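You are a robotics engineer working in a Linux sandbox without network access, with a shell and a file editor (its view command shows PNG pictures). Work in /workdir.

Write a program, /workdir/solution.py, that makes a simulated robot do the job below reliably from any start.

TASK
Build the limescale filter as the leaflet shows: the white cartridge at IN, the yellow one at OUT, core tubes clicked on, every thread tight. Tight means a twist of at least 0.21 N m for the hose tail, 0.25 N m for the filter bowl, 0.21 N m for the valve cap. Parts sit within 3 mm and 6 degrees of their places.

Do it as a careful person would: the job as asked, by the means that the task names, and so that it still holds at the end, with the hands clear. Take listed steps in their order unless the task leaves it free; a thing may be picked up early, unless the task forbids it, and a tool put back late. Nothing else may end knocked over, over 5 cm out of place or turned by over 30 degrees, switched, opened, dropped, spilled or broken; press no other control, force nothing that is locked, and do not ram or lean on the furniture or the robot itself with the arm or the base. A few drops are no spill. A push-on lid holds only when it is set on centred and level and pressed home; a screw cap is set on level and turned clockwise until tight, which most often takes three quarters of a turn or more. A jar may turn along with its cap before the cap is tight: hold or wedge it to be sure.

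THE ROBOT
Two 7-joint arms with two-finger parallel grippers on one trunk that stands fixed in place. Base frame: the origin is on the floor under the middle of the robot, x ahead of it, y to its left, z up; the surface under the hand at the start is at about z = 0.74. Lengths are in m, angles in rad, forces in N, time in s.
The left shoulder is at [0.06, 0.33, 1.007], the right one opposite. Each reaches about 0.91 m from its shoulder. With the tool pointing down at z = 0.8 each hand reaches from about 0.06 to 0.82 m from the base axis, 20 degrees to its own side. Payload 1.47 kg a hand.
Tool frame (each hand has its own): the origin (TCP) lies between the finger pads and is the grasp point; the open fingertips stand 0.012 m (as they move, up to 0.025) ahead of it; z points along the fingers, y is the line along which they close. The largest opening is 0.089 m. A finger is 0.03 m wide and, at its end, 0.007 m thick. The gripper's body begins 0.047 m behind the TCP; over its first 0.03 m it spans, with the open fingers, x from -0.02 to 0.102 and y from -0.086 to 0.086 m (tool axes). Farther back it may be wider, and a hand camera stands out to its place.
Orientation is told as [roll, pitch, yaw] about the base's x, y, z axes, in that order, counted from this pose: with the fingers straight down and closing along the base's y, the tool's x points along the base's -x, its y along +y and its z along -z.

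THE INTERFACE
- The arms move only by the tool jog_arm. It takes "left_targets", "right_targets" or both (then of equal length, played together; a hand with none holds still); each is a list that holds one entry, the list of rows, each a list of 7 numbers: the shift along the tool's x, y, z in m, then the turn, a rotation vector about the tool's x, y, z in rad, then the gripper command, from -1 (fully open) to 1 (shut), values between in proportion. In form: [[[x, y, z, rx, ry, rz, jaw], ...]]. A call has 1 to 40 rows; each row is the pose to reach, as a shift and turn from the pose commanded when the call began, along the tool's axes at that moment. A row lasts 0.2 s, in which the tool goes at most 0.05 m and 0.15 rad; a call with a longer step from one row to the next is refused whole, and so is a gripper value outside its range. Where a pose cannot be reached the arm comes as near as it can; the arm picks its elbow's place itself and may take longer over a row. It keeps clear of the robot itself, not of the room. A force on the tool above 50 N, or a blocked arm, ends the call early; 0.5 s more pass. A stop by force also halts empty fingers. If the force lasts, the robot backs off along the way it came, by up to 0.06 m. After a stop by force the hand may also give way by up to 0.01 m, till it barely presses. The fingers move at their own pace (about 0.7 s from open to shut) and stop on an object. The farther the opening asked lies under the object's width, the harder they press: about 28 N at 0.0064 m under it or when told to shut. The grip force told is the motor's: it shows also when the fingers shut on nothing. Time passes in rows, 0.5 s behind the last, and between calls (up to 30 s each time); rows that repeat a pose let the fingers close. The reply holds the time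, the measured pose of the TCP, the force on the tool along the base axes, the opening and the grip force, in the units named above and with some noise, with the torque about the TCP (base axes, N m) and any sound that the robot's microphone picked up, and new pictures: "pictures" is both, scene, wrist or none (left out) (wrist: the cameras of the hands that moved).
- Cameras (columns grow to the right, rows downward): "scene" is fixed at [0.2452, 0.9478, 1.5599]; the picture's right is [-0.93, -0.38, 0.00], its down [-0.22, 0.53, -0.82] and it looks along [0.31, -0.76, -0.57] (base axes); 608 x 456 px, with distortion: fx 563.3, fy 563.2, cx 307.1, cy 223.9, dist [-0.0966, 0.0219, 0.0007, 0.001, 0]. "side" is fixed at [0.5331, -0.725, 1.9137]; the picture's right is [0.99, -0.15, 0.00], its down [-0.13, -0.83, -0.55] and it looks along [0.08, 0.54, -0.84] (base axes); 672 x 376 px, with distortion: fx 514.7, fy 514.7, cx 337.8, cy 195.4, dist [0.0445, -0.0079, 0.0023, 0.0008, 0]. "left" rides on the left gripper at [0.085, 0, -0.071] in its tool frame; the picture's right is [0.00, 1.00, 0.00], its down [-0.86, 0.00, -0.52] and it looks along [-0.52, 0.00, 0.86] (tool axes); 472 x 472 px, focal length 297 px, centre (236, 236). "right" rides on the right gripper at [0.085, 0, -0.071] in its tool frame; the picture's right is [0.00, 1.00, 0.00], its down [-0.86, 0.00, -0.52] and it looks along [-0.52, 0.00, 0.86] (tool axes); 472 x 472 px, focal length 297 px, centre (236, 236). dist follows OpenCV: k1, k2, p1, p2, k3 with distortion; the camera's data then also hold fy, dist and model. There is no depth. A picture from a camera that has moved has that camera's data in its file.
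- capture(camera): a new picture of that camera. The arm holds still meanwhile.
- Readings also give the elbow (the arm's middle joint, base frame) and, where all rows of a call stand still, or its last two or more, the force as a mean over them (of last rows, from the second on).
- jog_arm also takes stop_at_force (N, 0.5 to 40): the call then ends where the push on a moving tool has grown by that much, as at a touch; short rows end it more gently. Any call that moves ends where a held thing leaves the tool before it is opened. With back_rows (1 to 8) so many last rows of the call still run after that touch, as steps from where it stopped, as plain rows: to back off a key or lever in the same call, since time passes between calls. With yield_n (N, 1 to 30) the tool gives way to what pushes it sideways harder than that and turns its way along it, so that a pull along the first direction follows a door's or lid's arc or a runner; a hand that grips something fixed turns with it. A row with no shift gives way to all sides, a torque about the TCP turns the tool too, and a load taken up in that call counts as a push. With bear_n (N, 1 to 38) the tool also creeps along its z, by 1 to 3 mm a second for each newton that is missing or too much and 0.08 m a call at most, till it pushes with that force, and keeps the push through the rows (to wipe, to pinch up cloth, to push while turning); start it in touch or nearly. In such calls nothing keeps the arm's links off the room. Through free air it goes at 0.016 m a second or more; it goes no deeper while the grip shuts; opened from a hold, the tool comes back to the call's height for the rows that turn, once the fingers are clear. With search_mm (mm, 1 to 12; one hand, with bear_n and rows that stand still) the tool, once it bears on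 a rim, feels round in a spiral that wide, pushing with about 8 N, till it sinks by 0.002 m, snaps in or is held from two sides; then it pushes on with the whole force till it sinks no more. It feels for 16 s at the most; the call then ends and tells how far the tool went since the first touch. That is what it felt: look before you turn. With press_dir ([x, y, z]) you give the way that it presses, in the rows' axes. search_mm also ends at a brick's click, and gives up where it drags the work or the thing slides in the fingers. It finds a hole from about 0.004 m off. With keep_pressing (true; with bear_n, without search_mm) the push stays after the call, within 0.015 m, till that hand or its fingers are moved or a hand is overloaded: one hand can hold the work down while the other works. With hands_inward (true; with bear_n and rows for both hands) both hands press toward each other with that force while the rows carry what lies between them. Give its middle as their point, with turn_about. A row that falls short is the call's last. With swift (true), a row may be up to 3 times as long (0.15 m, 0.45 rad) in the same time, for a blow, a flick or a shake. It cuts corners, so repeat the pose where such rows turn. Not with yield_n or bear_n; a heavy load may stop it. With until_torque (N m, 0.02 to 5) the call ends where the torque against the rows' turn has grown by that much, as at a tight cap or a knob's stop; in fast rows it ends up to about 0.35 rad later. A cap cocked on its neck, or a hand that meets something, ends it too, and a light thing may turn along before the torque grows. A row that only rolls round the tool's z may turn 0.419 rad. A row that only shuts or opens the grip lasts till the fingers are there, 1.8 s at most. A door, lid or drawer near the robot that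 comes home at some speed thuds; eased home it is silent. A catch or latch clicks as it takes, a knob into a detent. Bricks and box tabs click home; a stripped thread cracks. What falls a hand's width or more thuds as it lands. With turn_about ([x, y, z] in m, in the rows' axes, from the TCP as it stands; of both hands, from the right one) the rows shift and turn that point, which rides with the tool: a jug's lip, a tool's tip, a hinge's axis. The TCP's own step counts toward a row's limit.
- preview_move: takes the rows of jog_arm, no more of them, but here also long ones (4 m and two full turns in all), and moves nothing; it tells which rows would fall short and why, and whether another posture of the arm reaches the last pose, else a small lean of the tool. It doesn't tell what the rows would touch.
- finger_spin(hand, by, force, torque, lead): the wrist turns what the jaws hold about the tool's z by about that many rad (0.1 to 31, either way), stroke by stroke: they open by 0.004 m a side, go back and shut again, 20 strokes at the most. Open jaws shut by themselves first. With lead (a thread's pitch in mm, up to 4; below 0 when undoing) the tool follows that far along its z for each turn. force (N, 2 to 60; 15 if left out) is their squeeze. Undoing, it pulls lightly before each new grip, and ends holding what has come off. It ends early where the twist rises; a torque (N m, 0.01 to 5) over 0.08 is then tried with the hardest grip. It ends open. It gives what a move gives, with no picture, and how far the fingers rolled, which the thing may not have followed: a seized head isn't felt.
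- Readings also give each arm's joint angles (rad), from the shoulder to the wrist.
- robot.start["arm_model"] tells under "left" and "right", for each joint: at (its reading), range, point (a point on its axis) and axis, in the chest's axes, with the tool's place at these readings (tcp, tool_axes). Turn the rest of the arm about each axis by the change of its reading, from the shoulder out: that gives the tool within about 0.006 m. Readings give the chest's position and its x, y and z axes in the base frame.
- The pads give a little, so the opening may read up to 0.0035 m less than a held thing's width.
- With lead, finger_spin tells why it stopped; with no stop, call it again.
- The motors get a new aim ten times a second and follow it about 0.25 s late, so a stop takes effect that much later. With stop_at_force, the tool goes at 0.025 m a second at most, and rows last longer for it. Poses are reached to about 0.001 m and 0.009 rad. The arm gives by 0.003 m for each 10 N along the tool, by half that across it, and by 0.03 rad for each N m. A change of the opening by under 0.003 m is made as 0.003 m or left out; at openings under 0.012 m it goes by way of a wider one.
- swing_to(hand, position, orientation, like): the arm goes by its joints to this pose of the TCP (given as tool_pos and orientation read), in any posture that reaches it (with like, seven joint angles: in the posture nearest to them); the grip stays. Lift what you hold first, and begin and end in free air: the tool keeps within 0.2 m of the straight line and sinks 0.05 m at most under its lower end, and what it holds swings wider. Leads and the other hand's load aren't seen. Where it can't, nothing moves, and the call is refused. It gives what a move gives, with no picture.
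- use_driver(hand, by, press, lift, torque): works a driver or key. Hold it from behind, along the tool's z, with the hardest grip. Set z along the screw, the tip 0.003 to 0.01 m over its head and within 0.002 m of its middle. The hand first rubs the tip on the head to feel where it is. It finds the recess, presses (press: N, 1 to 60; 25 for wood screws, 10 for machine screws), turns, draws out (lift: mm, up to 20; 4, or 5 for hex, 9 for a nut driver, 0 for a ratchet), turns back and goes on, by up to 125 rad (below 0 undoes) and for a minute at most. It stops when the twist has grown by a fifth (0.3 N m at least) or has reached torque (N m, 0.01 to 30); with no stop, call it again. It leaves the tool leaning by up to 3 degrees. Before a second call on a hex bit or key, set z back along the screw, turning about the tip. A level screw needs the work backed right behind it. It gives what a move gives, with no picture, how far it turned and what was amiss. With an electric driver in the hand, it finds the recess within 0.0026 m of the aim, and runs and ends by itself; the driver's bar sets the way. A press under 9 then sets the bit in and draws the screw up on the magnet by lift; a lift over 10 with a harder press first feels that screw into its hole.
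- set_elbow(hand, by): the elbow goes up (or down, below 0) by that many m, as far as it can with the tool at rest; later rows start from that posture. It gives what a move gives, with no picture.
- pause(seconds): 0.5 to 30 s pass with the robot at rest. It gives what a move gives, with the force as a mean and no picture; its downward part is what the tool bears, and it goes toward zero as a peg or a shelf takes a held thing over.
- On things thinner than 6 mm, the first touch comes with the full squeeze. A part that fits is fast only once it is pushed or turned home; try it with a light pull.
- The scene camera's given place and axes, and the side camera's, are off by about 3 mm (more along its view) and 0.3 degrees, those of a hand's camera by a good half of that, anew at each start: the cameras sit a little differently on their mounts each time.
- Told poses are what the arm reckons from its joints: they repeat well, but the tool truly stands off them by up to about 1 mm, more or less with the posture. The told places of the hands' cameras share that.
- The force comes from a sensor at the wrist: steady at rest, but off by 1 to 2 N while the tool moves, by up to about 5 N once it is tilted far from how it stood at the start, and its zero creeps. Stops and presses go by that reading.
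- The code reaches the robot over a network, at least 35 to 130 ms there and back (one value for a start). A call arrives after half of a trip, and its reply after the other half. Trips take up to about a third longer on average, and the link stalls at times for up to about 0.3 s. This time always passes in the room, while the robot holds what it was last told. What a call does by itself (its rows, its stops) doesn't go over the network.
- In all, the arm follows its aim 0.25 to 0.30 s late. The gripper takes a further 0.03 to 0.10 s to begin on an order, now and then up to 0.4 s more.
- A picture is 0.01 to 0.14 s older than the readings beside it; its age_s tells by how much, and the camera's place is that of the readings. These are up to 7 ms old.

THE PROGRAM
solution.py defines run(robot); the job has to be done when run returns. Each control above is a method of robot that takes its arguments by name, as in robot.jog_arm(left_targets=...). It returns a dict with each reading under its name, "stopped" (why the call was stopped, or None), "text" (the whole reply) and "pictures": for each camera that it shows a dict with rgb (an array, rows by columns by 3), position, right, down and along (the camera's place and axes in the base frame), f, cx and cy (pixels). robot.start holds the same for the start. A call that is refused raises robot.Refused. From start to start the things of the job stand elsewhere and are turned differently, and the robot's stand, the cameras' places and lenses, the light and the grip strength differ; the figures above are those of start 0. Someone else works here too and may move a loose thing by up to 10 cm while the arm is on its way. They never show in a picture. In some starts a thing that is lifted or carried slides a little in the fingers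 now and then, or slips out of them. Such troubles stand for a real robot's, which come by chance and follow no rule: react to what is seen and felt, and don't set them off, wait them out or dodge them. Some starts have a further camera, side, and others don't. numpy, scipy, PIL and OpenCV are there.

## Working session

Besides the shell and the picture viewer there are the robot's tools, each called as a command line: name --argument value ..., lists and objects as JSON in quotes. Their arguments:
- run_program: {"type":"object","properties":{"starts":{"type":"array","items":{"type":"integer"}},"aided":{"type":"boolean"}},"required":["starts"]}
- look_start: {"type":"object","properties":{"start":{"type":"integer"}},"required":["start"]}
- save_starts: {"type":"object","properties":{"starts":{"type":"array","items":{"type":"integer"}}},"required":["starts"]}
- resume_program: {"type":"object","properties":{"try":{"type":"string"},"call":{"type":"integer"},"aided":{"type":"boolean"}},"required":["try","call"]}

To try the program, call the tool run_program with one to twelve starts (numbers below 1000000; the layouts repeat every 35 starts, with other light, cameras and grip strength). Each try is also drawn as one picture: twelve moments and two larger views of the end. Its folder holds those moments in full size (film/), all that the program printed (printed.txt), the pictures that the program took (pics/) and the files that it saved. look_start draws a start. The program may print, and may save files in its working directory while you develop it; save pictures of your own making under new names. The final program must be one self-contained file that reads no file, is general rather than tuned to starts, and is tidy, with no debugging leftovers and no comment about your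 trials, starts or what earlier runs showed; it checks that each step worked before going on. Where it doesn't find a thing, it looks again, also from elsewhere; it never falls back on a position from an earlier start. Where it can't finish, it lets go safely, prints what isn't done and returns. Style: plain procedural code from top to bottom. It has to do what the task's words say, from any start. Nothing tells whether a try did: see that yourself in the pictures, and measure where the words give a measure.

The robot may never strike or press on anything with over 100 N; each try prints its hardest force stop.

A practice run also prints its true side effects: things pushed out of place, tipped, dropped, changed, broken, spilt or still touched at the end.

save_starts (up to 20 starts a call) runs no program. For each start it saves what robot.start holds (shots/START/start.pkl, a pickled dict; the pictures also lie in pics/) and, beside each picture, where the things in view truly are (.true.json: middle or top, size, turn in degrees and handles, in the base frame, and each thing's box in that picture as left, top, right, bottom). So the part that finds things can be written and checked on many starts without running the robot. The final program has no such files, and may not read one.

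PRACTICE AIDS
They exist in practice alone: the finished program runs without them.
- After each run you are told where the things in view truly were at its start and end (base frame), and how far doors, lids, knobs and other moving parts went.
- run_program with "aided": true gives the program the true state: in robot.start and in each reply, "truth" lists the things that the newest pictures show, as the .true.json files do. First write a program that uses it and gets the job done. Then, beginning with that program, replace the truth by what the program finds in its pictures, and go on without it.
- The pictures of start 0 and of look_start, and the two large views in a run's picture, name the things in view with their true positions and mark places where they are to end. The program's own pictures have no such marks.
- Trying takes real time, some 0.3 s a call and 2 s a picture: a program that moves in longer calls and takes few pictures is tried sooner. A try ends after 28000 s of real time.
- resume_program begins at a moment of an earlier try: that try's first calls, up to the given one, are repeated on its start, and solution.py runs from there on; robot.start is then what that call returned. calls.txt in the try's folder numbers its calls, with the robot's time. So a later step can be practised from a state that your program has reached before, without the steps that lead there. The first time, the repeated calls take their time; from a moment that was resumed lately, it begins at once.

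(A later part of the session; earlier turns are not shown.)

```bash
cd /workdir; cat src/b_see.py
```

```text
# ---------------------------------------------------------------- pictures


def aim(view, error):
    """Sets the camera's place and axes from the told ones and the error of its mount."""
    eye, axes = view.told
    view.eye, view.axes = eye + axes @ error[:3], axes @ turn(error[3:])


def project(view, points):
    local = (points - view.eye) @ view.axes
    return view.centre + view.focal * local[..., :2] / np.maximum(local[..., 2:], 0.005)


def fill(image, pixels, value):
    """Paints the convex hull of these pixel positions."""
    corners = np.round(np.clip(pixels, -3000, 3000) * 8).astype(np.int32)
    cv2.fillConvexPoly(image, cv2.convexHull(corners), value, cv2.LINE_8, 3)


def covered(view, solids, margin):
    """The pixels that these solids cover, and those within the margin."""
    image = np.zeros(view.image.shape[:2], np.uint8)
    for solid in solids:
        if ((solid - view.eye) @ view.axes[:, 2]).max() > 0.01:
            fill(image, project(view, solid), 1)
    return cv2.dilate(image, np.ones((2 * margin + 1,) * 2, np.uint8)) > 0


def colours(rgb, hand, clear):
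    """For each colour of the job, how much each pixel has it, from 0 to 1."""
    image = cv2.GaussianBlur(rgb.astype(np.float32) / 255, (0, 0), 0.8)
    red, green, blue = cv2.split(image)
    table = (green > 1.03 * red) & (green > 1.1 * blue) & (green < 1.5 * blue) & (green > 0.25)
    if table.sum() > 15000:
        seen = np.median(image[table][::20], axis=0)
        now.balance[hand] = (np.array([0.78, 1.0, 0.81]) * seen[1] / seen).astype(np.float32)
    image = image * (1 + (now.balance[hand] - 1) * ramp(green, 1.0, 0.6)[..., None]) + 0.02  # highlights stay white
    hue, saturation, value = cv2.split(cv2.cvtColor(image, cv2.COLOR_RGB2HSV))
    hue = (hue + 40) % 360 - 40

    def hued(low, high, soft):
        return ramp(hue, low - soft, low + soft) * ramp(hue, high + soft, high - soft)

    leafy = hued(85, 165, 10) * ramp(saturation, 0.08, 0.15)
    plain = ramp(saturation, 0.36, 0.24) * (1 - leafy)
    # Brightness counts against that of the mat nearby; the table is about twice as bright.
    least = image.min(axis=2)
    level, ground = (least / (1 + 0.8 * leafy))[4::8, 4::8], (clear & (saturation < 0.35))[4::8, 4::8]
    level = np.where(ground, level, np.percentile(level[ground], 40) if ground.any() else 0.3)
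    level = cv2.blur(ndimage.percentile_filter(level, 35, 15).astype(np.float32), (5, 5))
    gain = least / cv2.resize(np.clip(level, 0.17, 0.42), least.shape[::-1])
    lit = value * (cv2.blur(leafy, (121, 121)) + 0.1) / (cv2.blur(leafy * value, (121, 121)) + 0.05)
    warm = hued(16, 66, 5) * ramp(saturation, 0.22, 0.42) * ramp(value, 0.08, 0.14)
    glint = ramp(value, 0.95, 1.0) * (1 - leafy) * ramp(cv2.blur(warm, (25, 25)), 0.04, 0.12)
    tint = {
        'red': hued(-22, 14, 4) * ramp(saturation, 0.3, 0.5) * ramp(value, 0.08, 0.14),
        'warm': np.maximum(warm, 0.8 * glint),
        'green': leafy * np.maximum(ramp(saturation, 0.27, 0.36) * ramp(lit, 0.7, 0.9), ramp(lit, 1.15, 1.3)),
        'blue': hued(200, 245, 6) * ramp(saturation, 0.38, 0.52),
        'glass': np.maximum(hued(170, 240, 10) * ramp(saturation, 0.07, 0.14), 0.6 * plain * ramp(gain, 1.5, 2)),
        'white': plain * ramp(gain, 1.15, 1.7),
        'grey': plain * np.maximum(ramp(gain, 1.1, 1.4), ramp(cv2.blur(leafy, (31, 31)), 0.2, 0.4)),
        'mat': plain * ramp(gain, 1.6, 1.3),
        'table': leafy,
        'any': np.ones_like(gain),
    }
    return {name: np.asarray(share, np.float32) for name, share in tint.items()}


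def make_view(hand, picture, position, rotation, gap):
    """A hand camera's picture with its geometry, its colours and the pixels that the fingers leave clear."""
    left, _, right = np.linalg.svd(np.column_stack([picture['right'], picture['down'], picture['along']]))
    view = SimpleNamespace(hand=hand, told=(np.array(picture['position']), left @ right), focal=picture['f'],
                           centre=np.array([picture['cx'], picture['cy']]) - 0.5, tool=(position, rotation),
                           image=cv2.GaussianBlur(picture['rgb'].astype(np.float32), (0, 0), 0.6))
    aim(view, now.mount_error[hand])
    view.clear = ~covered(view, [position + solid @ rotation.T for solid in finger_solids(gap)], 3)
    view.clear[-22:] = False
    view.tint = colours(picture['rgb'], hand, view.clear)
    view.free = view.clear.astype(np.float32)
    return view


def hide(views, solids):
    """Leaves out of the views what these solids cover."""
    for view in views:
        view.free = (view.clear & ~covered(view, solids, 2)).astype(np.float32)


def from_above(views, colour, height):
    """The share of the views that show the colour at each cell of the grid at this height."""
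    total, count = np.zeros(GRID, np.float32), np.zeros(GRID, np.float32)
    for view in views:
        lens = np.array([[view.focal, 0, view.centre[0]], [0, view.focal, view.centre[1]], [0, 0, 1]])
        plane = np.column_stack([[0, CELL, 0], [CELL, 0, 0], np.append(CORNER, height) - view.eye])
        for target, image in (total, view.tint[colour] * view.free), (count, view.free):
            target += cv2.warpPerspective(image, lens @ view.axes.T @ plane, GRID[::-1],
                                          flags=cv2.INTER_LINEAR | cv2.WARP_INVERSE_MAP)
    return total / np.maximum(count, 0.5)


def cells_of(points):
    """Row and column of the grid under each point."""
    cells = np.round((np.asarray(points)[..., :2] - CORNER) / CELL).astype(int)
    return np.clip(cells[..., 0], 0, GRID[0] - 1), np.clip(cells[..., 1], 0, GRID[1] - 1)


def fill_grid(grid, points, value):
    fill(grid, ((points[:, :2] - CORNER) / CELL)[:, ::-1], value)


def disc(radius):
    size = int(round(radius / CELL))
    return cv2.getStructuringElement(cv2.MORPH_ELLIPSE, (2 * size + 1,) * 2)


def climb(score, start, steps, halvings):
    """Pattern search for the values with the best score."""
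    best, steps = np.array(start, float), np.array(steps, float)
    top = score(best)
    for _ in range(halvings):
        for _ in range(6):
            before = top
            for index, sign in product(np.flatnonzero(steps), (1, -1)):
                trial = best.copy()
                trial[index] += sign * steps[index]
                value = score(trial)
                if value > top:
                    best, top = trial, value
            if top < before + 0.003:
                break
        steps = steps / 2
    return best, top


# ---------------------------------------------------------------- fitting outlines to edges


def nearest_edges(view, pixels, normals, reach):
    """Along each normal, the offset in pixels of the likeliest edge, and how clear it is."""
    offsets = np.arange(-reach - 1, reach + 1.01, 0.5)
    spots = (pixels[:, None] + offsets[:, None] * normals[:, None]).astype(np.float32)
    profile = cv2.remap(view.image, spots[..., 0], spots[..., 1], cv2.INTER_CUBIC, borderMode=cv2.BORDER_REPLICATE)
    slope, offsets = np.linalg.norm(profile[:, 2:] - profile[:, :-2], axis=2), offsets[2:-2]
    before, here, after = slope[:, :-2], slope[:, 1:-1], slope[:, 2:]
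    merit = ((here >= before) & (here >= after)) * np.minimum(here, 60) * np.exp(-0.85 * (offsets / reach) ** 2)
    best = np.arange(len(pixels)), merit.argmax(axis=1)
    shift = 0.5 * (before - after)[best] / np.minimum((before - 2 * here + after)[best], -1e-6)
    return offsets[best[1]] + 0.5 * np.clip(shift, -1, 1), ramp(here[best], 3, 23) * (merit[best] > 0)


def is_free(view, pixels):
    rows, columns = view.free.shape
    column, row = np.round(np.clip(pixels, 0, [columns - 1, rows - 1])).astype(int).T
    return (view.free[row, column] > 0) & (pixels > 3).all(axis=1) & (pixels < [columns - 4, rows - 4]).all(axis=1)


def fit_edges(views, outline, spread, reaches):
    """The changes, each about as likely as its spread, that lay an outline on the pictures' edges.

    outline(changes, view) gives pixels, pixels a little further along the outline, and their weights.
    Also returns the share of the outline in view that has an edge on it.
    """
    changes, spread = np.zeros(len(spread)), np.array(spread, float)
    for reach in reaches:
        gaps, slopes, weights, expected = [], [], [], 1e-6
        for view in views:
            pixels, further, weight = outline(changes, view)
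            weight = weight * is_free(view, pixels)
            used = weight > 0
            if not used.any():
                continue
            normals = unit(further - pixels)[used, ::-1] * [1, -1]
            gap, clearness = nearest_edges(view, pixels[used], normals, reach)
            moves = [(outline(changes + step, view)[0] - pixels)[used] for step in np.diag(spread * 1e-3)]
            slopes.append((np.array(moves) * normals).sum(axis=2).T / 1e-3)
            gaps.append(gap)
            weights.append(weight[used] * clearness)
            expected += weight.sum()
        if not gaps:
            return changes, 0.0
        gaps, slopes, weights = np.concatenate(gaps), np.vstack(slopes), np.concatenate(weights)
        step = np.zeros(len(spread))
        for _ in range(6):
            trust = weights / (1 + ((slopes @ step - gaps) / (0.25 * reach + 0.1)) ** 2)
            step = np.linalg.solve((slopes.T * trust) @ slopes + np.eye(len(spread)),
                                   (slopes.T * trust) @ gaps - changes / spread)
        changes = changes + step * spread
    return changes, float(weights[np.abs(slopes @ step - gaps) < 0.8].sum() / expected)


@cache
def circle(centre, radius, count=32):
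    """Points of a level circle and its direction at each."""
    around = np.column_stack([spokes(count), np.zeros(count)])
    return np.array(centre) + radius * around, around[:, [1, 0, 2]] * [-1, 1, 0]


def line(start, end, count):
    start, end = np.array(start), np.array(end)
    return start + np.linspace(0.08, 0.92, count)[:, None] * (end - start), np.tile(unit(end - start), (count, 1))


def part_outline(part, view):
    """The part's rims and sides in the picture, with no weight where the part itself hides them."""
    foot, shape = foot_of(part), SHAPE[part.kind]
    height = (view.eye - foot) @ part.axis
    toward = view.eye - foot - height * part.axis
    distance = np.linalg.norm(toward) + 1e-9
    frame = np.array([toward / distance, np.cross(part.axis, toward / distance), part.axis])
    pieces = []
    for radius, low, high, _ in shape:
        chamfer = min(0.0005, (high - low) / 8)
        x = min(radius / distance, 1) * radius
        y = np.sqrt(radius ** 2 - x ** 2)
        pieces += [circle((0, 0, z), radius) for z in (low + chamfer, high - chamfer)]
        pieces += [line([x, side * y, low], [x, side * y, high], int((high - low) / 0.002) + 1) for side in (1, -1)]
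    pieces += [circle((0, 0, z), bore) for z, bore in zip((0, LENGTH[part.kind]), BORES.get(part.kind, ())) if bore]
    points, along = (np.vstack(column) for column in zip(*pieces))
    rays, seen = np.array([distance, 0, height]) - points, np.ones(len(points))
    for radius, low, high, _ in shape:
        a, b = (rays[:, :2] ** 2).sum(axis=1) + 1e-12, (points[:, :2] * rays[:, :2]).sum(axis=1)
        square = b * b - a * ((points[:, :2] ** 2).sum(axis=1) - (radius - 2e-4) ** 2)
        root = np.sqrt(np.maximum(square, 0))
        ends = (np.array([[low + 6e-4], [high - 6e-4]]) - points[:, 2]) / (rays[:, 2] + 1e-12)
        enter = np.maximum(np.maximum((-b - root) / a, ends.min(axis=0)), 0)
        seen[(square > 0) & (enter < np.minimum((root - b) / a, ends.max(axis=0)))] = 0
    points = foot + points @ frame
    return project(view, points), project(view, points + 1e-4 * along @ frame), seen


def fit_part(part, views, shift_spread, tilt_spread, reaches=(4, 3, 2, 1.5), frame=np.eye(3)):
    """The part, shifted and turned along the frame's axes onto the pictures' edges, and the share that fits."""
    def moved(changes):
        return new_part(part.kind, part.middle + frame @ changes[:3], turn(frame @ changes[3:]) @ part.axis)

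    changes, share = fit_edges(views, lambda changes, view: part_outline(moved(changes), view),
                               [*shift_spread, *tilt_spread], reaches)
    return moved(changes), share


# ---------------------------------------------------------------- finding the head


def head_edges():
    """The head's rims and top edges in its own frame: points and directions."""
    pieces = []
    for name, (x, y, outer, inner, top) in SOCKET.items():
        pieces += [circle((x, y, top), outer), circle((x, y, top), inner)]
        if 'neck' in name:
            pieces.append(circle((x, y, 0.791), 0.00316, 12))
    x0, x1, y0, y1 = BLOCK_SIDES
    corners = [[x0, y0], [x1, y0], [x1, y1], [x0, y1], [x0, y0]]
    for start, end, count in zip(corners, corners[1:], (30, 10, 30, 10)):
        pieces.append(line([*start, BLOCK - 0.0024], [*end, BLOCK - 0.0024], count))
    return [np.vstack(column) for column in zip(*pieces)]


HEAD_POINTS, HEAD_ALONG = head_edges()


def head_outline(head, view, socket=None):
    """The head's edges in the picture; with a socket, those near it count the most."""
    distance = np.linalg.norm(HEAD_POINTS[:, :2] - SOCKET[socket][:2], axis=1) if socket else np.zeros(len(HEAD_POINTS))
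    return (project(view, on_head(HEAD_POINTS, head)), project(view, on_head(HEAD_POINTS + 1e-4 * HEAD_ALONG, head)),
            1 / (1 + (distance / 0.04) ** 2))


def fit_head(head, views, spread, reaches, socket=None):
    """The head laid on the pictures' edges, and the share of its outline that fits."""
    changes, share = fit_edges(views, lambda changes, view: head_outline(head + changes, view, socket),
                               [spread, spread, 6 * spread], reaches)
    return head + changes, share


def finger_outline(view):
    """The ends and the far edges of the wide open fingers' pads in the picture."""
    (point, axes), tip, far = view.tool, tip_length(WIDEST) - 0.0003, -0.0148
    pieces = [line([far, pad, tip], end, 10) for pad in (WIDEST / 2, -WIDEST / 2)
              for end in ([0.012, pad, tip], [far, pad, tip - 0.025])]
    points, along = (np.vstack(column) @ axes.T for column in zip(*pieces))
    return project(view, point + points), project(view, point + points + 1e-4 * along), np.full(len(points), 0.3)


def fit_mount(head, views):
    """Learns from the head and the open fingers how one hand's camera sits on its mount; returns the head."""
    def outline(changes, view):
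        aim(view, changes[4:])
        if view.free.all():
            return finger_outline(view)
        view.eye = view.eye + changes[3] * UP  # the hand's told height is a little off, too
        return head_outline(head + changes[:3], view)

    unmasked = [SimpleNamespace(**{**vars(view), 'free': np.ones_like(view.free)}) for view in views]
    changes, _ = fit_edges(views + unmasked, outline, [0.003, 0.003, 0.02, 0.001] + [0.002] * 3 + [0.003] * 3,
                           (8, 6, 5, 4, 3, 3, 2, 2, 1.5))
    now.sag = changes[3]  #D
    for view in views:
        now.mount_error[view.hand] = changes[4:]
        aim(view, changes[4:])
    return fit_head(head + changes[:3], views, 0.001, (2,))


def search_head(views):
    """The blue block with brass ports; the valve port, off its middle line, tells IN from OUT."""
    hide(views, [])
    blue, brass = from_above(views, 'blue', BLOCK), from_above(views, 'warm', 0.790)
    brass = cv2.blur(brass, (9, 9))
    x0, x1, y0, y1 = BLOCK_SIDES
    inside = box(np.linspace(x0 + 0.004, x1 - 0.004, 24), np.linspace(y0 + 0.004, y1 - 0.004, 8), [0])
    outside = np.vstack([box(np.linspace(x0, x1, 24), [y0 - 0.02, y1 + 0.02], [0]),
                         box([x0 - 0.015, x1 + 0.015], np.linspace(y0, y1, 8), [0])])
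    ports = [[x, y, 0] for name, (x, y, *_) in SOCKET.items() if 'port' in name]

    def score(head):
        return (blue[cells_of(on_head(inside, head))].mean() - blue[cells_of(on_head(outside, head))].mean()
                + brass[cells_of(on_head(ports, head))].mean())

    mass = cv2.GaussianBlur(blue, (0, 0), 0.05 / CELL)
    middle = CORNER + CELL * np.array(np.unravel_index(mass.argmax(), GRID))
    found = [climb(score, [*middle, yaw], [0.016, 0.016, 0.16], 5) for yaw in np.arange(12) * np.pi / 6]
    head, value = max(found, key=lambda result: result[1])
    return head if value > 0.6 else None


# ---------------------------------------------------------------- finding the parts


def to_patch(view, middle, points):
    """Where points show in a patch of the picture around the middle, in mm at the middle's distance."""
    return (project(view, points) - project(view, middle)) * ((middle - view.eye) @ view.axes[:, 2]) / view.focal * 1000


def patch(view, middle, half, image):
    """The part of an image that lies within so many mm around the middle."""
    scale = view.focal / max((middle - view.eye) @ view.axes[:, 2], 0.01) / 1000
    corner = project(view, middle) - scale * half
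    return cv2.warpAffine(image, np.array([[scale, 0, corner[0]], [0, scale, corner[1]]]), (2 * half + 1,) * 2,
                          flags=cv2.INTER_LINEAR | cv2.WARP_INVERSE_MAP)


def patch_size(kind):
    return int(1150 * np.hypot(RADIUS[kind], LENGTH[kind] / 2)) + 6


def stencils(part, view):
    """In a patch around the part: the pixels of each of its cylinders, and a band around them all."""
    shape, half, foot = SHAPE[part.kind], patch_size(part.kind), foot_of(part)
    label, height = np.zeros((2 * half + 1,) * 2, np.uint8), (view.eye - foot) @ part.axis
    pixels = to_patch(view, part.middle, rims(part)) + half
    for index in sorted(range(len(shape)), key=lambda i: -abs(shape[i][1] + shape[i][2] - 2 * height)):
        fill(label, pixels[index], index + 1)
    bore = BORES.get(part.kind, (0, 0))[int(height > 0)]
    if bore and not 0 < height < LENGTH[part.kind]:
        hole = foot + part.axis * LENGTH[part.kind] * (height > 0) + bore * SPOKES @ across(part.axis)
        fill(label, to_patch(view, part.middle, hole) + half, 0 if part.kind == 'gasket' else 9)
    band = (cv2.dilate(label, np.ones((9, 9), np.uint8)) > 0) & (label == 0)
    return [(label == index + 1).astype(np.float32) for index in range(len(shape))], band.astype(np.float32)


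def likeness(part, views):
    """How well the part's colours fill its outline and stop there (1 at best), and in how many views."""
    half, total, count = patch_size(part.kind), 0.0, 0.0
    for view in views:
        insides, band = stencils(part, view)
        free, value, weights = patch(view, part.middle, half, view.free), 0.0, 1e-6
        for inside, (_, _, _, colour) in zip(insides, SHAPE[part.kind]):
            tint = patch(view, part.middle, half, view.tint[colour]) * free
            area = np.vdot(inside, free)
            weight = area ** 0.5 * (0.5 if colour == 'grey' else 1)
            value += weight * (np.vdot(inside, tint) / (area + 1) - np.vdot(band, tint) / (np.vdot(band, free) + 1))
            weights += weight
        share = (np.vdot(sum(insides), free) / (sum(insides).sum() + 1)) ** 2
        total, count = total + share * value / weights, count + share
    return float(total / (count + 0.05)), float(count)


def views_of(part, views, count):
    """The nearest views that show the part."""
    nearest = sorted(views, key=lambda view: np.linalg.norm(view.eye - part.middle))
    return [view for view in nearest if is_free(view, project(view, rims(part)[0])).mean() > 0.6][:count]


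def scan(poses, views, span):
    """Each pose shifted by up to span mm on the level to where it explains the most; the best come first."""
    kind, middle = poses[0].kind, poses[0].middle
    shifts = box(*[np.arange(-span, span + 1, 1 + span // 15) / 1000] * 2, [0])
    half, play = patch_size(kind), int(1.3 * span) + 16
    colours_of_kind = [solid[3] for solid in SHAPE[kind]]
    scores = np.zeros((len(poses), len(shifts)))
    for view in views:
        evidence = {colour: patch(view, middle, half + play, (view.tint[colour] - 0.4) * view.free)
                    for colour in colours_of_kind}
        for score, part in zip(scores, poses):
            insides, band = stencils(part, view)
            band *= 600 * RADIUS[kind] * LENGTH[kind] * 1000 / (band.sum() + 1) / len(insides)
            match = sum(cv2.matchTemplate(evidence[colour], inside - band, cv2.TM_CCORR) * (0.4 if colour == 'grey' else 1)
                        for inside, colour in zip(insides, colours_of_kind))
            spots = (to_patch(view, middle, part.middle + shifts) + play).astype(np.float32)
            score += cv2.remap(match, spots[None], None, cv2.INTER_LINEAR, borderMode=cv2.BORDER_REPLICATE)[0]
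    order = np.argsort(-scores.max(axis=1))
    return [new_part(kind, poses[i].middle + shifts[scores[i].argmax()], poses[i].axis) for i in order]


def floor_at(point):
    return float(now.floor[cells_of(point)])


def resting(kind, place, axis, lift=0):
    """A part that rests at this place in this attitude, so far above the floor."""
    part = new_part(kind, [place[0], place[1], 0], axis)
    points = rims(part).reshape(-1, 3)
    part.middle[2] = (now.floor[cells_of(points)] - points[:, 2]).max() + lift
    return part


def attitudes(kind):
    """The directions in which a part's axis may come to rest."""
    if kind in ('gasket', 'ring'):
        return [UP]
    ends = 1 if kind in EITHER_WAY_UP else 2
    tilts = [np.pi / 2] + [1.92] * (kind == 'tail')
    return [UP, -UP][:ends] + [direction(yaw, tilt) for yaw in np.arange(8 * ends) * np.pi / 8 for tilt in tilts]


def seeds(kind, views, count):
    """Places where the views agree on the kind's first colour over about its width."""
    radius, low, high, colour = SHAPE[kind][0]
    outer = disc(radius + 0.008).astype(np.float32)
    distance = CELL * np.hypot(*(np.indices(outer.shape) - len(outer) // 2))
    inner = ((distance <= radius) & (distance >= (kind == 'gasket') * 0.022)).astype(np.float32)
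    kernel = inner / inner.sum() - 1.2 * (outer - inner) / (outer - inner).sum()

    def response(height):
        return cv2.filter2D(from_above(views, colour, MAT - 0.004 + height) ** 1.5, -1, kernel)

    standing = response(0.014) if kind == 'gasket' else (response(0.8 * low + 0.2 * high) + response(high)) / 2
    fit = np.maximum(standing, response(min(radius, high))) * now.area
    peaks = np.argwhere((fit == cv2.dilate(fit, disc(0.022))) & (fit > 0.04))
    return [CORNER + CELL * peak for peak in sorted(peaks, key=lambda peak: -fit[tuple(peak)])[:count]]


def open_at_top(part, views):
    """Whether the pictures show the dark opening of a cap or tube at the end that is taken for its top."""
    bore, around, evidence = BORES[part.kind][0], SPOKES @ across(part.axis), 0.0
    for view, end in product(views, (-1, 1)):
        centre = part.middle + end * part.axis * LENGTH[part.kind] / 2
        facing = end * unit(view.eye - centre) @ part.axis
        pixels = project(view, centre + np.array([0.6 * bore * around, (bore + RADIUS[part.kind]) / 2 * around]))
        if facing > 0.3 and is_free(view, pixels[1]).all():
            inside, wall = cv2.remap(view.image, pixels.astype(np.float32), None, cv2.INTER_LINEAR).mean(axis=2)
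            evidence += end * facing * (np.clip(1 - np.median(inside / (wall + 1)), 0, 0.5) - 0.2)
            now.ends = getattr(now, 'ends', []) + [(end, round(facing, 2), round(1 - np.median(inside / (wall + 1)), 2))]  #D
    return evidence > 0.03


def sharpen(part, views):
    """The part fitted to the edges, and its merit by colour and edges together."""
    uneven = np.ptp(now.floor[cells_of(part.middle + 1.3 * (rims(part) - part.middle))]) > 0.001
    tilt = 0.1 if 0.7 < tilt_of(part.axis) < 2.5 or (uneven and part.kind == 'ring') else 0.002
    part, share = fit_part(part, views, [0.002, 0.002, 0.001 if uneven else 0.0002], [tilt] * 3)
    if part.kind in ('cap', 'tube') and open_at_top(part, views):
        part, share = fit_part(new_part(part.kind, part.middle, -part.axis), views, [0.001, 0.001, 0.0001], [0.002] * 3)
    toppled = LENGTH[part.kind] > 0.06 and part.kind != 'bowl' and tilt_of(part.axis) > 0.7
    return part, likeness(part, views)[0] + 0.5 * share - 0.25 * toppled - 0.1 * (part.axis[2] < -0.7)


def best_pose(kind, place, views, span):
    """The likeliest pose of such a part within span mm of the place, and its merit."""
    views, guesses = views_of(resting(kind, place, UP), views, 5), [((resting(kind, place, UP), 0.0), 0)]
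    for lift in (0, STICKS) if kind == 'gasket' else (0,):
        poses = scan([resting(kind, place, axis, lift) for axis in attitudes(kind)], views, span)[:4]
        if max(likeness(part, views)[0] for part in poses) > 0.15:
            poses = scan([resting(kind, part.middle, part.axis, lift) for part in poses], views, 6)[:3]
            guesses += [(sharpen(part, views), bonus) for part, bonus in zip(poses, (0.08, 0.03, 0))]
    return max(guesses, key=lambda guess: guess[0][1] + guess[1])[0]


def overlap(one, other):
    """Whether two parts would take up the same room."""
    spines = [part.middle + np.linspace(-0.4, 0.4, 7)[:, None] * LENGTH[part.kind] * part.axis for part in (one, other)]
    distance = np.linalg.norm(spines[0][:, None] - spines[1], axis=2).min()
    return distance < max(RADIUS[one.kind], RADIUS[other.kind]) + 0.003


def solids_of(parts):
    return [solid for part in parts for solid in rims(part)]


def search_parts(kinds, views, known, sure):
    """Finds parts of the listed kinds, other than the known ones; the clear ones then make way for the rest."""
    missing, found = list(kinds), []
    for enough, count in [(0.95, 2), (0.75, 4)] + [(0.55, 8)] * (not sure):
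        hide(views, head_solids(now.head) + solids_of(known + found))
        candidates = [best_pose(kind, place, views, 28) for kind in sorted(set(missing))
                      for place in seeds(kind, views, count * missing.count(kind))]
        for part, merit in sorted(candidates, key=lambda guess: -guess[1]):
            if merit > enough and part.kind in missing and not any(overlap(part, other) for other in known + found):
                missing.remove(part.kind)
                found.append(part)
                part.value = merit  #D
        now.candidates = getattr(now, 'candidates', []) + candidates  #D
    return found


def map_ground(views, solids):
    """Maps the bare table, the floor's height, where parts may be, and how high other things may rise."""
    hide(views, solids)
    table, mat = from_above(views, 'table', TABLE), from_above(views, 'mat', MAT)
    now.bare = cv2.morphologyEx((table > 0.4).astype(np.uint8), cv2.MORPH_OPEN, disc(0.006))
    top, board = np.zeros(GRID, np.uint8), np.zeros(GRID, np.uint8)
    fill(top, cv2.findNonZero(now.bare)[:, 0], 1)
    labels, _ = ndimage.label(cv2.morphologyEx(top * (mat > 0.5), cv2.MORPH_OPEN, disc(0.004)))
    dark = labels == np.bincount(labels[labels > 0]).argmax()
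    fill(board, cv2.boxPoints(cv2.minAreaRect(cv2.findNonZero(dark.astype(np.uint8)))), 1)
    board = cv2.dilate(board, disc(0.004))
    now.floor = np.where(board, MAT, TABLE)
    now.bare[board > 0] = 0
    ground = board | now.bare
    now.area = cv2.erode(top, disc(0.012)) * cv2.morphologyEx(ground, cv2.MORPH_CLOSE, disc(0.07))
    other = top * (1 - ground) * (from_above(views, 'any', TABLE) > 0.5)
    other = cv2.dilate(cv2.morphologyEx(other, cv2.MORPH_OPEN, disc(0.024)), disc(0.016)) * other
    now.clutter = 2.5 * CELL * ndimage.distance_transform_edt(1 - ground) * other
```

```bash
cd /workdir; cat src/d_plan.py src/e_look.py
```

```text
# ---------------------------------------------------------------- choosing grips and places


def grip_width(kind):
    return 0.0108 if kind == 'gasket' else 2 * FITTING[kind].grip[0]


def open_width(kind):
    return grip_width(kind) + (0.012 if kind == 'gasket' else 0.016)


def up_in_tool(slant):
    """A direction in the tool frame that slants from the fingers' line toward the camera."""
    return np.array([np.sin(slant), 0, -np.cos(slant)])


def ways_down(part):
    """How a part held like this (tool frame) can be set down, the best first.

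    Each is a merit, the tool's slant, and how far the hand then stays above the part's lowest point.
    """
    slant = np.arctan2(part.axis[0], -part.axis[2])
    local, room = hand_points(round(open_width(part.kind), 3))
    options = [(3 - 4 * left, slant - np.sign(slant) * left)
               for left in np.arange(0, min(FITTING[part.kind].rights_itself, abs(slant)) + 1e-6, 0.07)]
    options.append((0, slant - np.copysign(np.pi / 2, slant)))
    return [(merit - 0.3 * abs(lean), lean,
             (local @ up_in_tool(lean) - room).min() - (rims(part) @ up_in_tool(lean)).min())
            for merit, lean in options if -1.06 < -lean < 1.06]


def straight_hold(kind):
    """The part in the tool frame when it is held upright in the usual way; a gasket is held by its wall."""
    middle = tip_length(grip_width(kind)) + FITTING[kind].tips - LENGTH[kind] / 2
    return new_part(kind, [0, 0.0226 * (kind == 'gasket'), middle], -UP)


@cache
def holds(kind, straight):
    """Ways to hold a part, by its slant in the fingers: its axis, its middles (tool frame) and their merits."""
    tip, usual = tip_length(grip_width(kind)), straight_hold(kind).middle
    if kind == 'gasket':
        return [(-UP, np.array([usual, usual * [1, -1, 1]]), np.full(2, 3.0))]
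    if straight:
        return [(-UP, usual[None], np.array([3.0]))]
    _, low, high = FITTING[kind].grip
    found = []
    for slant in np.radians(np.arange(-172.5, 180.1, 7.5)):
        axis, middles = up_in_tool(slant), box(np.arange(-0.04, 0.0401, 0.0015), [0], np.arange(-0.05, 0.04, 0.0015) + tip)
        spine = middles[:, None] + (np.linspace(low, high, 31)[:, None] - LENGTH[kind] / 2) * axis
        on_pad = (np.abs(spine[..., 0]) < 0.0135) & (spine[..., 2] < tip - 0.001) & (spine[..., 2] > tip - 0.033)
        contact = on_pad.mean(axis=1) * (high - low)
        centred = new_part(kind, [0, 0, 0], axis)
        merits = np.full(len(middles), -np.inf)
        for merit, lean, room in ways_down(centred):
            merits = np.maximum(merits, np.where(room - middles @ up_in_tool(lean) > 0.0005, merit, -np.inf))
        depth = np.minimum(tip - spine[..., 2], 0.0145 - np.abs(spine[..., 0])).max(axis=1)
        merits += 1.5 * ramp(contact / min(high - low, 0.022), 0, 0.8) + ramp(depth, 0, 0.007) - 8 * np.linalg.norm(middles - [0, 0, tip - 0.012], axis=1)
        good = (contact > min(0.3 * (high - low), 0.012)) & (middles[:, 2] + rims(centred)[..., 2].min() > -0.03)
        good &= np.isfinite(merits)
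        if good.any():
            order = np.flatnonzero(good)[np.argsort(-merits[good])]
            found.append((axis, middles[order], merits[order]))
    return found


def ease_of(hand, points, axes, gap, maps, lift):
    """How well the hand does at these points for room, reach and winding: 0 at best, minus infinity if not at all."""
    tight, roomy = maps
    reach = np.minimum(spare_reach(hand, points, axes), spare_reach(hand, points + lift * UP, axes))
    amount = np.abs(winding(hand, points, yaw_and_lean(axes)[0]) - np.pi)
    possible = (clearance(tight, hand, points, axes, gap) > 0) & (reach > 0.003) & (amount < 2.55)
    crowding = sum(clearance(heights, hand, points, axes, gap) < 0 for heights in roomy)
    return np.where(possible, -0.4 * crowding - ramp(reach, 0.03, 0) - 0.6 * ramp(amount, 2.0, 2.6)
                    - ramp(reach, 0.3, 0.45), -np.inf)


def clearance_maps(but=None):
    """Height maps widened by the least margin, and by more comfortable ones."""
    heights = height_map(but)
    return cv2.dilate(heights, disc(0.002)), [cv2.dilate(heights, disc(margin)) for margin in (0.006, 0.012, 0.02)]


def approach(part, axes):
    """The offset from a grip to where the fingers are clear above the part, square to their closing line."""
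    heading = unit(UP - axes[2, 1] * axes[:, 1])
    return heading * (np.ptp(rims(part) @ heading) * 0.65 + 0.025)


def grips(part, hands, straight):
    """Ways for these hands to take the part, the best first: merit, hand, pose, and the part in the tool frame."""
    maps, gap, found = clearance_maps(part), open_width(part.kind), []
    if part.kind == 'gasket':
        maps = maps[0] - 0.001, [heights - 0.001 for heights in maps[1]]
    tips = hand_points(round(gap, 3))[0][:16]
    closings = spokes(32) @ across(part.axis)
    for (axis, middles, merits), closing in product(holds(part.kind, straight), closings[np.abs(closings[:, 2]) < 0.6]):
        axes = (np.column_stack([part.axis, closing, np.cross(part.axis, closing)])
                @ np.array([axis, [0, 1, 0], np.cross(axis, [0, 1, 0])]))
        lean = tilt_of(-axes[:, 2])
        if lean > 1.06:
            continue
        points = part.middle - middles @ axes.T
        ends = points[:, None] + tips @ axes.T
        free = np.flatnonzero((ends[..., 2] - maps[0][cells_of(ends)]).min(axis=1) > 0.0012)
        chosen = free[np.unique(np.geomspace(1, len(free), 10).astype(int)) - 1] if len(free) else free
        for hand in hands if len(chosen) else ():
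            back = approach(part, axes)
            merit = merits[chosen] + ease_of(hand, points[chosen], axes, gap, maps, back[2] + 0.025)
            for share in 0.3, 0.6, 1:
                merit[clearance(maps[0], hand, points[chosen] + share * back, axes, gap) < 0] = -np.inf
            best = merit.argmax()
            sight = np.linspace(part.middle, points[chosen[best]] + back + axes @ CAMERA, 16)[2:]
            hidden = (sight[:, 2] < maps[0][cells_of(sight)]).any()
            drawback = 0.5 * lean + 2 * abs(closing[2]) + 1.5 * hidden
            drawback += 2 * closing[0] ** 2 * (part.kind == 'gasket')  # along its sticks, the fingers rest on both
            if np.isfinite(merit[best]):
                found.append((merit[best] - drawback, hand, (points[chosen[best]], axes),
                              new_part(part.kind, middles[chosen[best]], axis)))
    return sorted(found, key=lambda grip: -grip[0])


def hands_for(kind, socket, head):
    """The hands that reach the socket with this part from straight above."""
    return [hand for hand in SIDE if reach_to(hand, kind, socket, head) > 0]


def reach_to(hand, kind, socket, head):
    fitting = FITTING[kind]
    return spare_reach(hand, spot_of(socket, head) + (max(fitting.gates[0], 0.82) + fitting.tips + 0.04) * UP)


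def places(hand, users):
    """Where and how the held part can be set down on the bare table for one of the users, the best first."""
    held, maps = now.held[hand], clearance_maps()
    _, lean, _ = max(ways_down(held), key=lambda option: option[0] + 1000 * min(option[2], 0))
    up = up_in_tool(lean)
    standing = up @ held.axis > 0.7
    room = ndimage.distance_transform_edt((now.bare > 0) & (maps[0] < TABLE + 0.001)) * CELL
    room = room[::8, ::8] - (RADIUS[held.kind] if standing else np.hypot(RADIUS[held.kind], LENGTH[held.kind] / 2))
    spots = CORNER + 8 * CELL * np.argwhere(room > 0.012)
    spots = np.column_stack([spots, np.full(len(spots), TABLE + held.middle @ up - (rims(held) @ up).min())])
    above = spots + 0.12 * UP
    merits = (2 * ramp(room[room > 0.012], 0.01, 0.055) - 2 * ramp(spots[:, 0], 0.40, 0.32)
              + 0.5 * (np.minimum(*[spare_reach(user, above) for user in SIDE]) > 0.02)
              + 5 * (np.max([spare_reach(user, above) for user in users], axis=0) > 0.02)
              - np.linalg.norm(spots - pose(hand)[0], axis=1))
    found = []
    for yaw in np.arange(16) * np.pi / 8:
        axes = tool_axes(yaw) @ turn([0, lean, 0])
        points = spots - axes @ held.middle
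        merit = merits + ease_of(hand, points + 0.003 * UP, axes, open_width(held.kind), maps, 0.06)
        if not standing:  # across the arm's line it is easiest to take up again
            merit -= 1.5 * np.abs(unit(spots - shoulder(hand)) @ axes @ held.axis)
        found += [(merit[best], (points[best], axes)) for best in np.argsort(-merit)[:2] if np.isfinite(merit[best])]
    return [goal for _, goal in sorted(found, key=lambda place: -place[0])]


def descent(held, socket, axes):
    """The poses by which a hand, turned like this, brings the part that it holds down on the socket.

    A gasket's free side is dipped behind the neck first and drawn against it; then the held side swings down.
    """
    _, _, radius, _, rim = SOCKET[socket]
    if held.kind != 'gasket':
        point, fitting = seated(held.kind, socket).middle - axes @ held.middle, FITTING[held.kind]
        return [(point + (fitting.gates[0] + 0.012 - fitting.seat) * UP, axes), (point, axes)]
    level = turn(np.cross(axes @ held.axis, UP)) @ axes
    free = unit(level @ (held.middle * [1, 1, 0]) * [1, 1, 0])
    edge, poses = foot_of(held) + BORES['gasket'][0] * free @ level, []
    for tilt, out, depth in (0.22, 0.007, -0.008), (0.22, 0.007, 0.004), (0.22, -0.0025, 0.004), (0.11, -0.0025, 0.004):
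        axes = turn(tilt * np.cross(UP, free)) @ level
        poses.append((spot_of(socket, now.head) + (radius + out) * free + (rim - depth) * UP - axes @ edge, axes))
    return poses


def hover(hand, held, socket):
    """Takes the hand over the socket, turned so that it can go down there; returns how it is turned."""
    maps, gap, found = clearance_maps(), grip_width(held.kind) + 0.01, []
    for yaw in np.arange(32) * np.pi / 16:
        first, *_, last = descent(held, socket, tool_axes(yaw))
        merit = min(ease_of(hand, first[0], first[1], gap, maps, 0.007),
                    ease_of(hand, last[0] + (0.006 if held.kind == 'gasket' else 0.001) * UP, last[1], gap, maps, 0))
        roll = abs(winding(hand, first[0], yaw) - np.pi - reading(hand, 'joint angles')[6])
        found += [(merit - 0.05 * roll, yaw)] * bool(np.isfinite(merit))
    for _, yaw in sorted(found, reverse=True)[:8]:
        poses = descent(held, socket, tool_axes(yaw))
        if reachable(hand, poses):
            travel(hand, poses[0])
            return tool_axes(yaw)
    raise Trouble(f'the {hand} hand has no way to the {socket}')


# ---------------------------------------------------------------- knowing where things are


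def sweep(offset):
    """Pictures of the whole table, taken by both hands at once."""
    views = []
    for x, y in (0.45, 0.125), (0.45, 0.365), (0.68, 0.365), (0.66, 0.125):
        for hand in SIDE:
            limber_up(hand)
        follow({hand: way(hand, pose(hand), wound(hand, [x - offset, 0.05 + SIDE[hand] * y, 1.0], 0.3 + 12 * offset))
                for hand in SIDE})
        views += [look(hand) for hand in SIDE]
    return views


def views_around(hand, place, height):
    """Pictures of the place from three sides."""
    offset = place[:2] - shoulder(hand)[:2]
    spot = np.append(shoulder(hand)[:2] + offset * min(1, 0.675 / np.linalg.norm(offset)), height)
    views = []
    for amount in (0.4, 1.9, 3.4)[::1 if reading(hand, 'joint angles')[6] < -1 else -1]:
        if reachable(hand, [wound(hand, spot, amount)]):
            travel(hand, wound(hand, spot, amount))
            views.append(look(hand))
    return views


def nearest_hand(place):
    return min(SIDE, key=lambda hand: np.linalg.norm(place[:2] - shoulder(hand)[:2]))


def find_head(offset):
    """Finds the head and fits each hand's camera on it; returns the pictures taken."""
    now.opening = dict.fromkeys(SIDE, WIDEST)
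    views = sweep(offset)
    head = search_head(views)
    if head is None:
        raise Trouble('the head is not in view')
    for hand in SIDE:
        views += views_around(hand, head, 0.93 if not now.fitted else 0.96)
        hide(views, solids_of(seated(*step, head) for step in now.fitted if step[0] != 'gasket'))
        head, share = fit_mount(head, [view for view in views if view.hand == hand])
        log('mount', hand, head.round(4), round(share, 2), (now.mount_error[hand] * 1000).round(1), 'sag', mm(now.sag))  #D
        if share < 0.4:
            raise Trouble('the head is not where it seemed to be')
    now.head, now.head_known = head, True
    return views


def missing_kinds():
    """The parts that are neither fitted, nor held, nor known to stand anywhere."""
    kinds = [kind for kind, socket in STEPS if (kind, socket) not in now.fitted]
    for part in now.loose + [held for held in now.held.values() if held]:
        kinds.remove(part.kind)
    return kinds


def add_parts(views, sure):
    known = now.loose + now.phantoms + [seated(*step) for step in now.fitted]
    found = search_parts(missing_kinds(), views, known, sure)
    now.loose += found
    log('found', ' '.join(describe(part) for part in found), 'missing', missing_kinds())  #D


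def survey():
    """Finds the head, the parts and the free table."""
    now.loose, now.sweeps = [], now.sweeps + 1
    views = find_head(0.03 * ((now.sweeps - 1) % 3))
    map_ground(views[:8], [])
    add_parts(views, sure=False)
    map_ground(views[:8], surroundings())


def find_missing():
    """Looks for lost parts: around the place where one was last seen, then all over the table."""
    views = []
    if missing_kinds() and now.lost_at is not None:
        views = views_around(nearest_hand(now.lost_at), now.lost_at, 0.97)
        add_parts(views, sure=True)
    now.lost_at = None
    if missing_kinds():
        now.sweeps += 1
        add_parts(views + sweep(0.03 * (now.sweeps % 3)), sure=False)


def forget(part, why):
    now.loose = [other for other in now.loose if other is not part]
    now.lost_at = part.middle
    raise Trouble(f'the {part.kind} {why}')


def check_neighbours(view, place, but=None):
    """Makes sure that the parts near the place still are where they were."""
    for part in now.loose:
        if part is not but and np.linalg.norm((part.middle - place)[:2]) < 0.13:
            hide([view], surroundings(part))
            value, share = likeness(scan([part], [view], 6)[0], [view])
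            log('   near', part.kind, round(value, 2), round(share, 2)) if value < 0.35 and share > 0.5 else None  #D
            if share > 0.7 and value < 0.12:
                forget(part, 'has been moved')
    hide([view], [])


def see_again(part, view):
    """Corrects the part's pose from a close picture; tells whether it has hardly changed."""
    seen, merit = sharpen(scan([part], [view], 8)[0], [view])
    if merit < 0.7:
        seen, merit = max((seen, merit), best_pose(part.kind, part.middle, [view], 16), key=lambda guess: guess[1])
    log('   again', describe(part), '->', describe(seen), round(merit, 2)); overlay(view, [part, seen])  #D
    if merit < 0.45:
        forget(part, 'is not where it was')
    same = np.linalg.norm(seen.middle - part.middle) < 0.005 and seen.axis @ part.axis > 0.985
    part.middle, part.axis = seen.middle, seen.axis
    return same


def see_head(view, socket):
    """Corrects the head's place from a close picture, most exactly at this socket."""
    parts = now.loose + [seated(*step) for step in now.fitted if step[0] != 'gasket']
    hide([view], solids_of(parts) + (solids_of([held_part(view.hand)]) if now.held[view.hand] else []))
    head, share = fit_head(now.head, [view], 0.002, (5, 4, 3, 2, 1.5))
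    if share < 0.45:
        head, share = max((head, share), fit_head(now.head, [view], 0.006, (16, 12, 8, 6, 4, 3, 2, 1.5)),
                          key=lambda guess: guess[1])
    before = now.head  #D
    if share < 0.25:
        now.head_known = False
        log('   head share', share); overlay(view, [], head)  #D
        raise Trouble('the head is not where it was')
    now.head = fit_head(head, [view], 0.001, (2, 1.5), socket)[0]
    log('   head', round(share, 2), mm(spot_of(socket, head) - spot_of(socket, before)), mm(spot_of(socket, now.head) - spot_of(socket, head)), 'yaw %.4f' % now.head[2])  #D
    overlay(view, [held_part(view.hand)] if now.held[view.hand] else [], now.head)  #D


def held_part(hand):
    """The part in the hand, in the base frame."""
    (point, axes), held = pose(hand), now.held[hand]
    return new_part(held.kind, point + axes @ held.middle, axes @ held.axis)


def hold_as(hand, part):
    point, axes = pose(hand)
    now.held[hand] = new_part(part.kind, (part.middle - point) @ axes, part.axis @ axes)


def see_held(view):
    """Corrects the held part's place beside the fingers."""
    view.free[:-22] = 1
    before = now.held[view.hand]  #D
    seen, share = fit_part(held_part(view.hand), [view], [0.0015, 0.001, 0.0001], [0.002] * 3, frame=view.tool[1])
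    hold_as(view.hand, seen)
    log('   held', mm(now.held[view.hand].middle), mm(now.held[view.hand].middle - before.middle), now.held[view.hand].axis.round(3), round(share, 2)); overlay(view, [seen])  #D


def see_slide(view):
    """Follows the held part if it has slid or turned in the fingers."""
    view.free[:-22] = 1
    part, axes = held_part(view.hand), pose(view.hand)[1]
    guesses = [fit_part(new_part(part.kind, part.middle - slide * UP, part.axis), [view], [0.0002, 0.0005, 0.002],
                        [0.003, 0.03, 0.003], frame=axes) for slide in np.arange(0, 0.013, 0.003)]
    merits = [share + likeness(seen, [view])[0] - 0.1 * (index > 0) for index, (seen, share) in enumerate(guesses)]
    seen = guesses[int(np.argmax(merits))][0]
    log('   slide', mm((seen.middle - part.middle) @ axes), (seen.axis @ axes).round(3), np.round(merits, 2))  #D
    if np.linalg.norm(seen.middle - part.middle) > 0.002 or seen.axis @ part.axis < np.cos(0.05):
        hold_as(view.hand, seen)


def shows_seated(view, kind, socket):
    """Whether the picture shows the part in its seat."""
    hide([view], head_solids(now.head)[2:] if kind == 'gasket' else [])
    part = seated(kind, socket)
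    seen, share = fit_part(part, [view], [0.0005, 0.0005, 0.002], [0.005] * 3)
    log('   seated', kind, mm(seen.middle - part.middle), round(share, 2), np.round(likeness(seen, [view]), 2)); overlay(view, [seen])  #D
    return share + likeness(seen, [view])[0] > (1.27 if kind == 'gasket' else 0.4)
```

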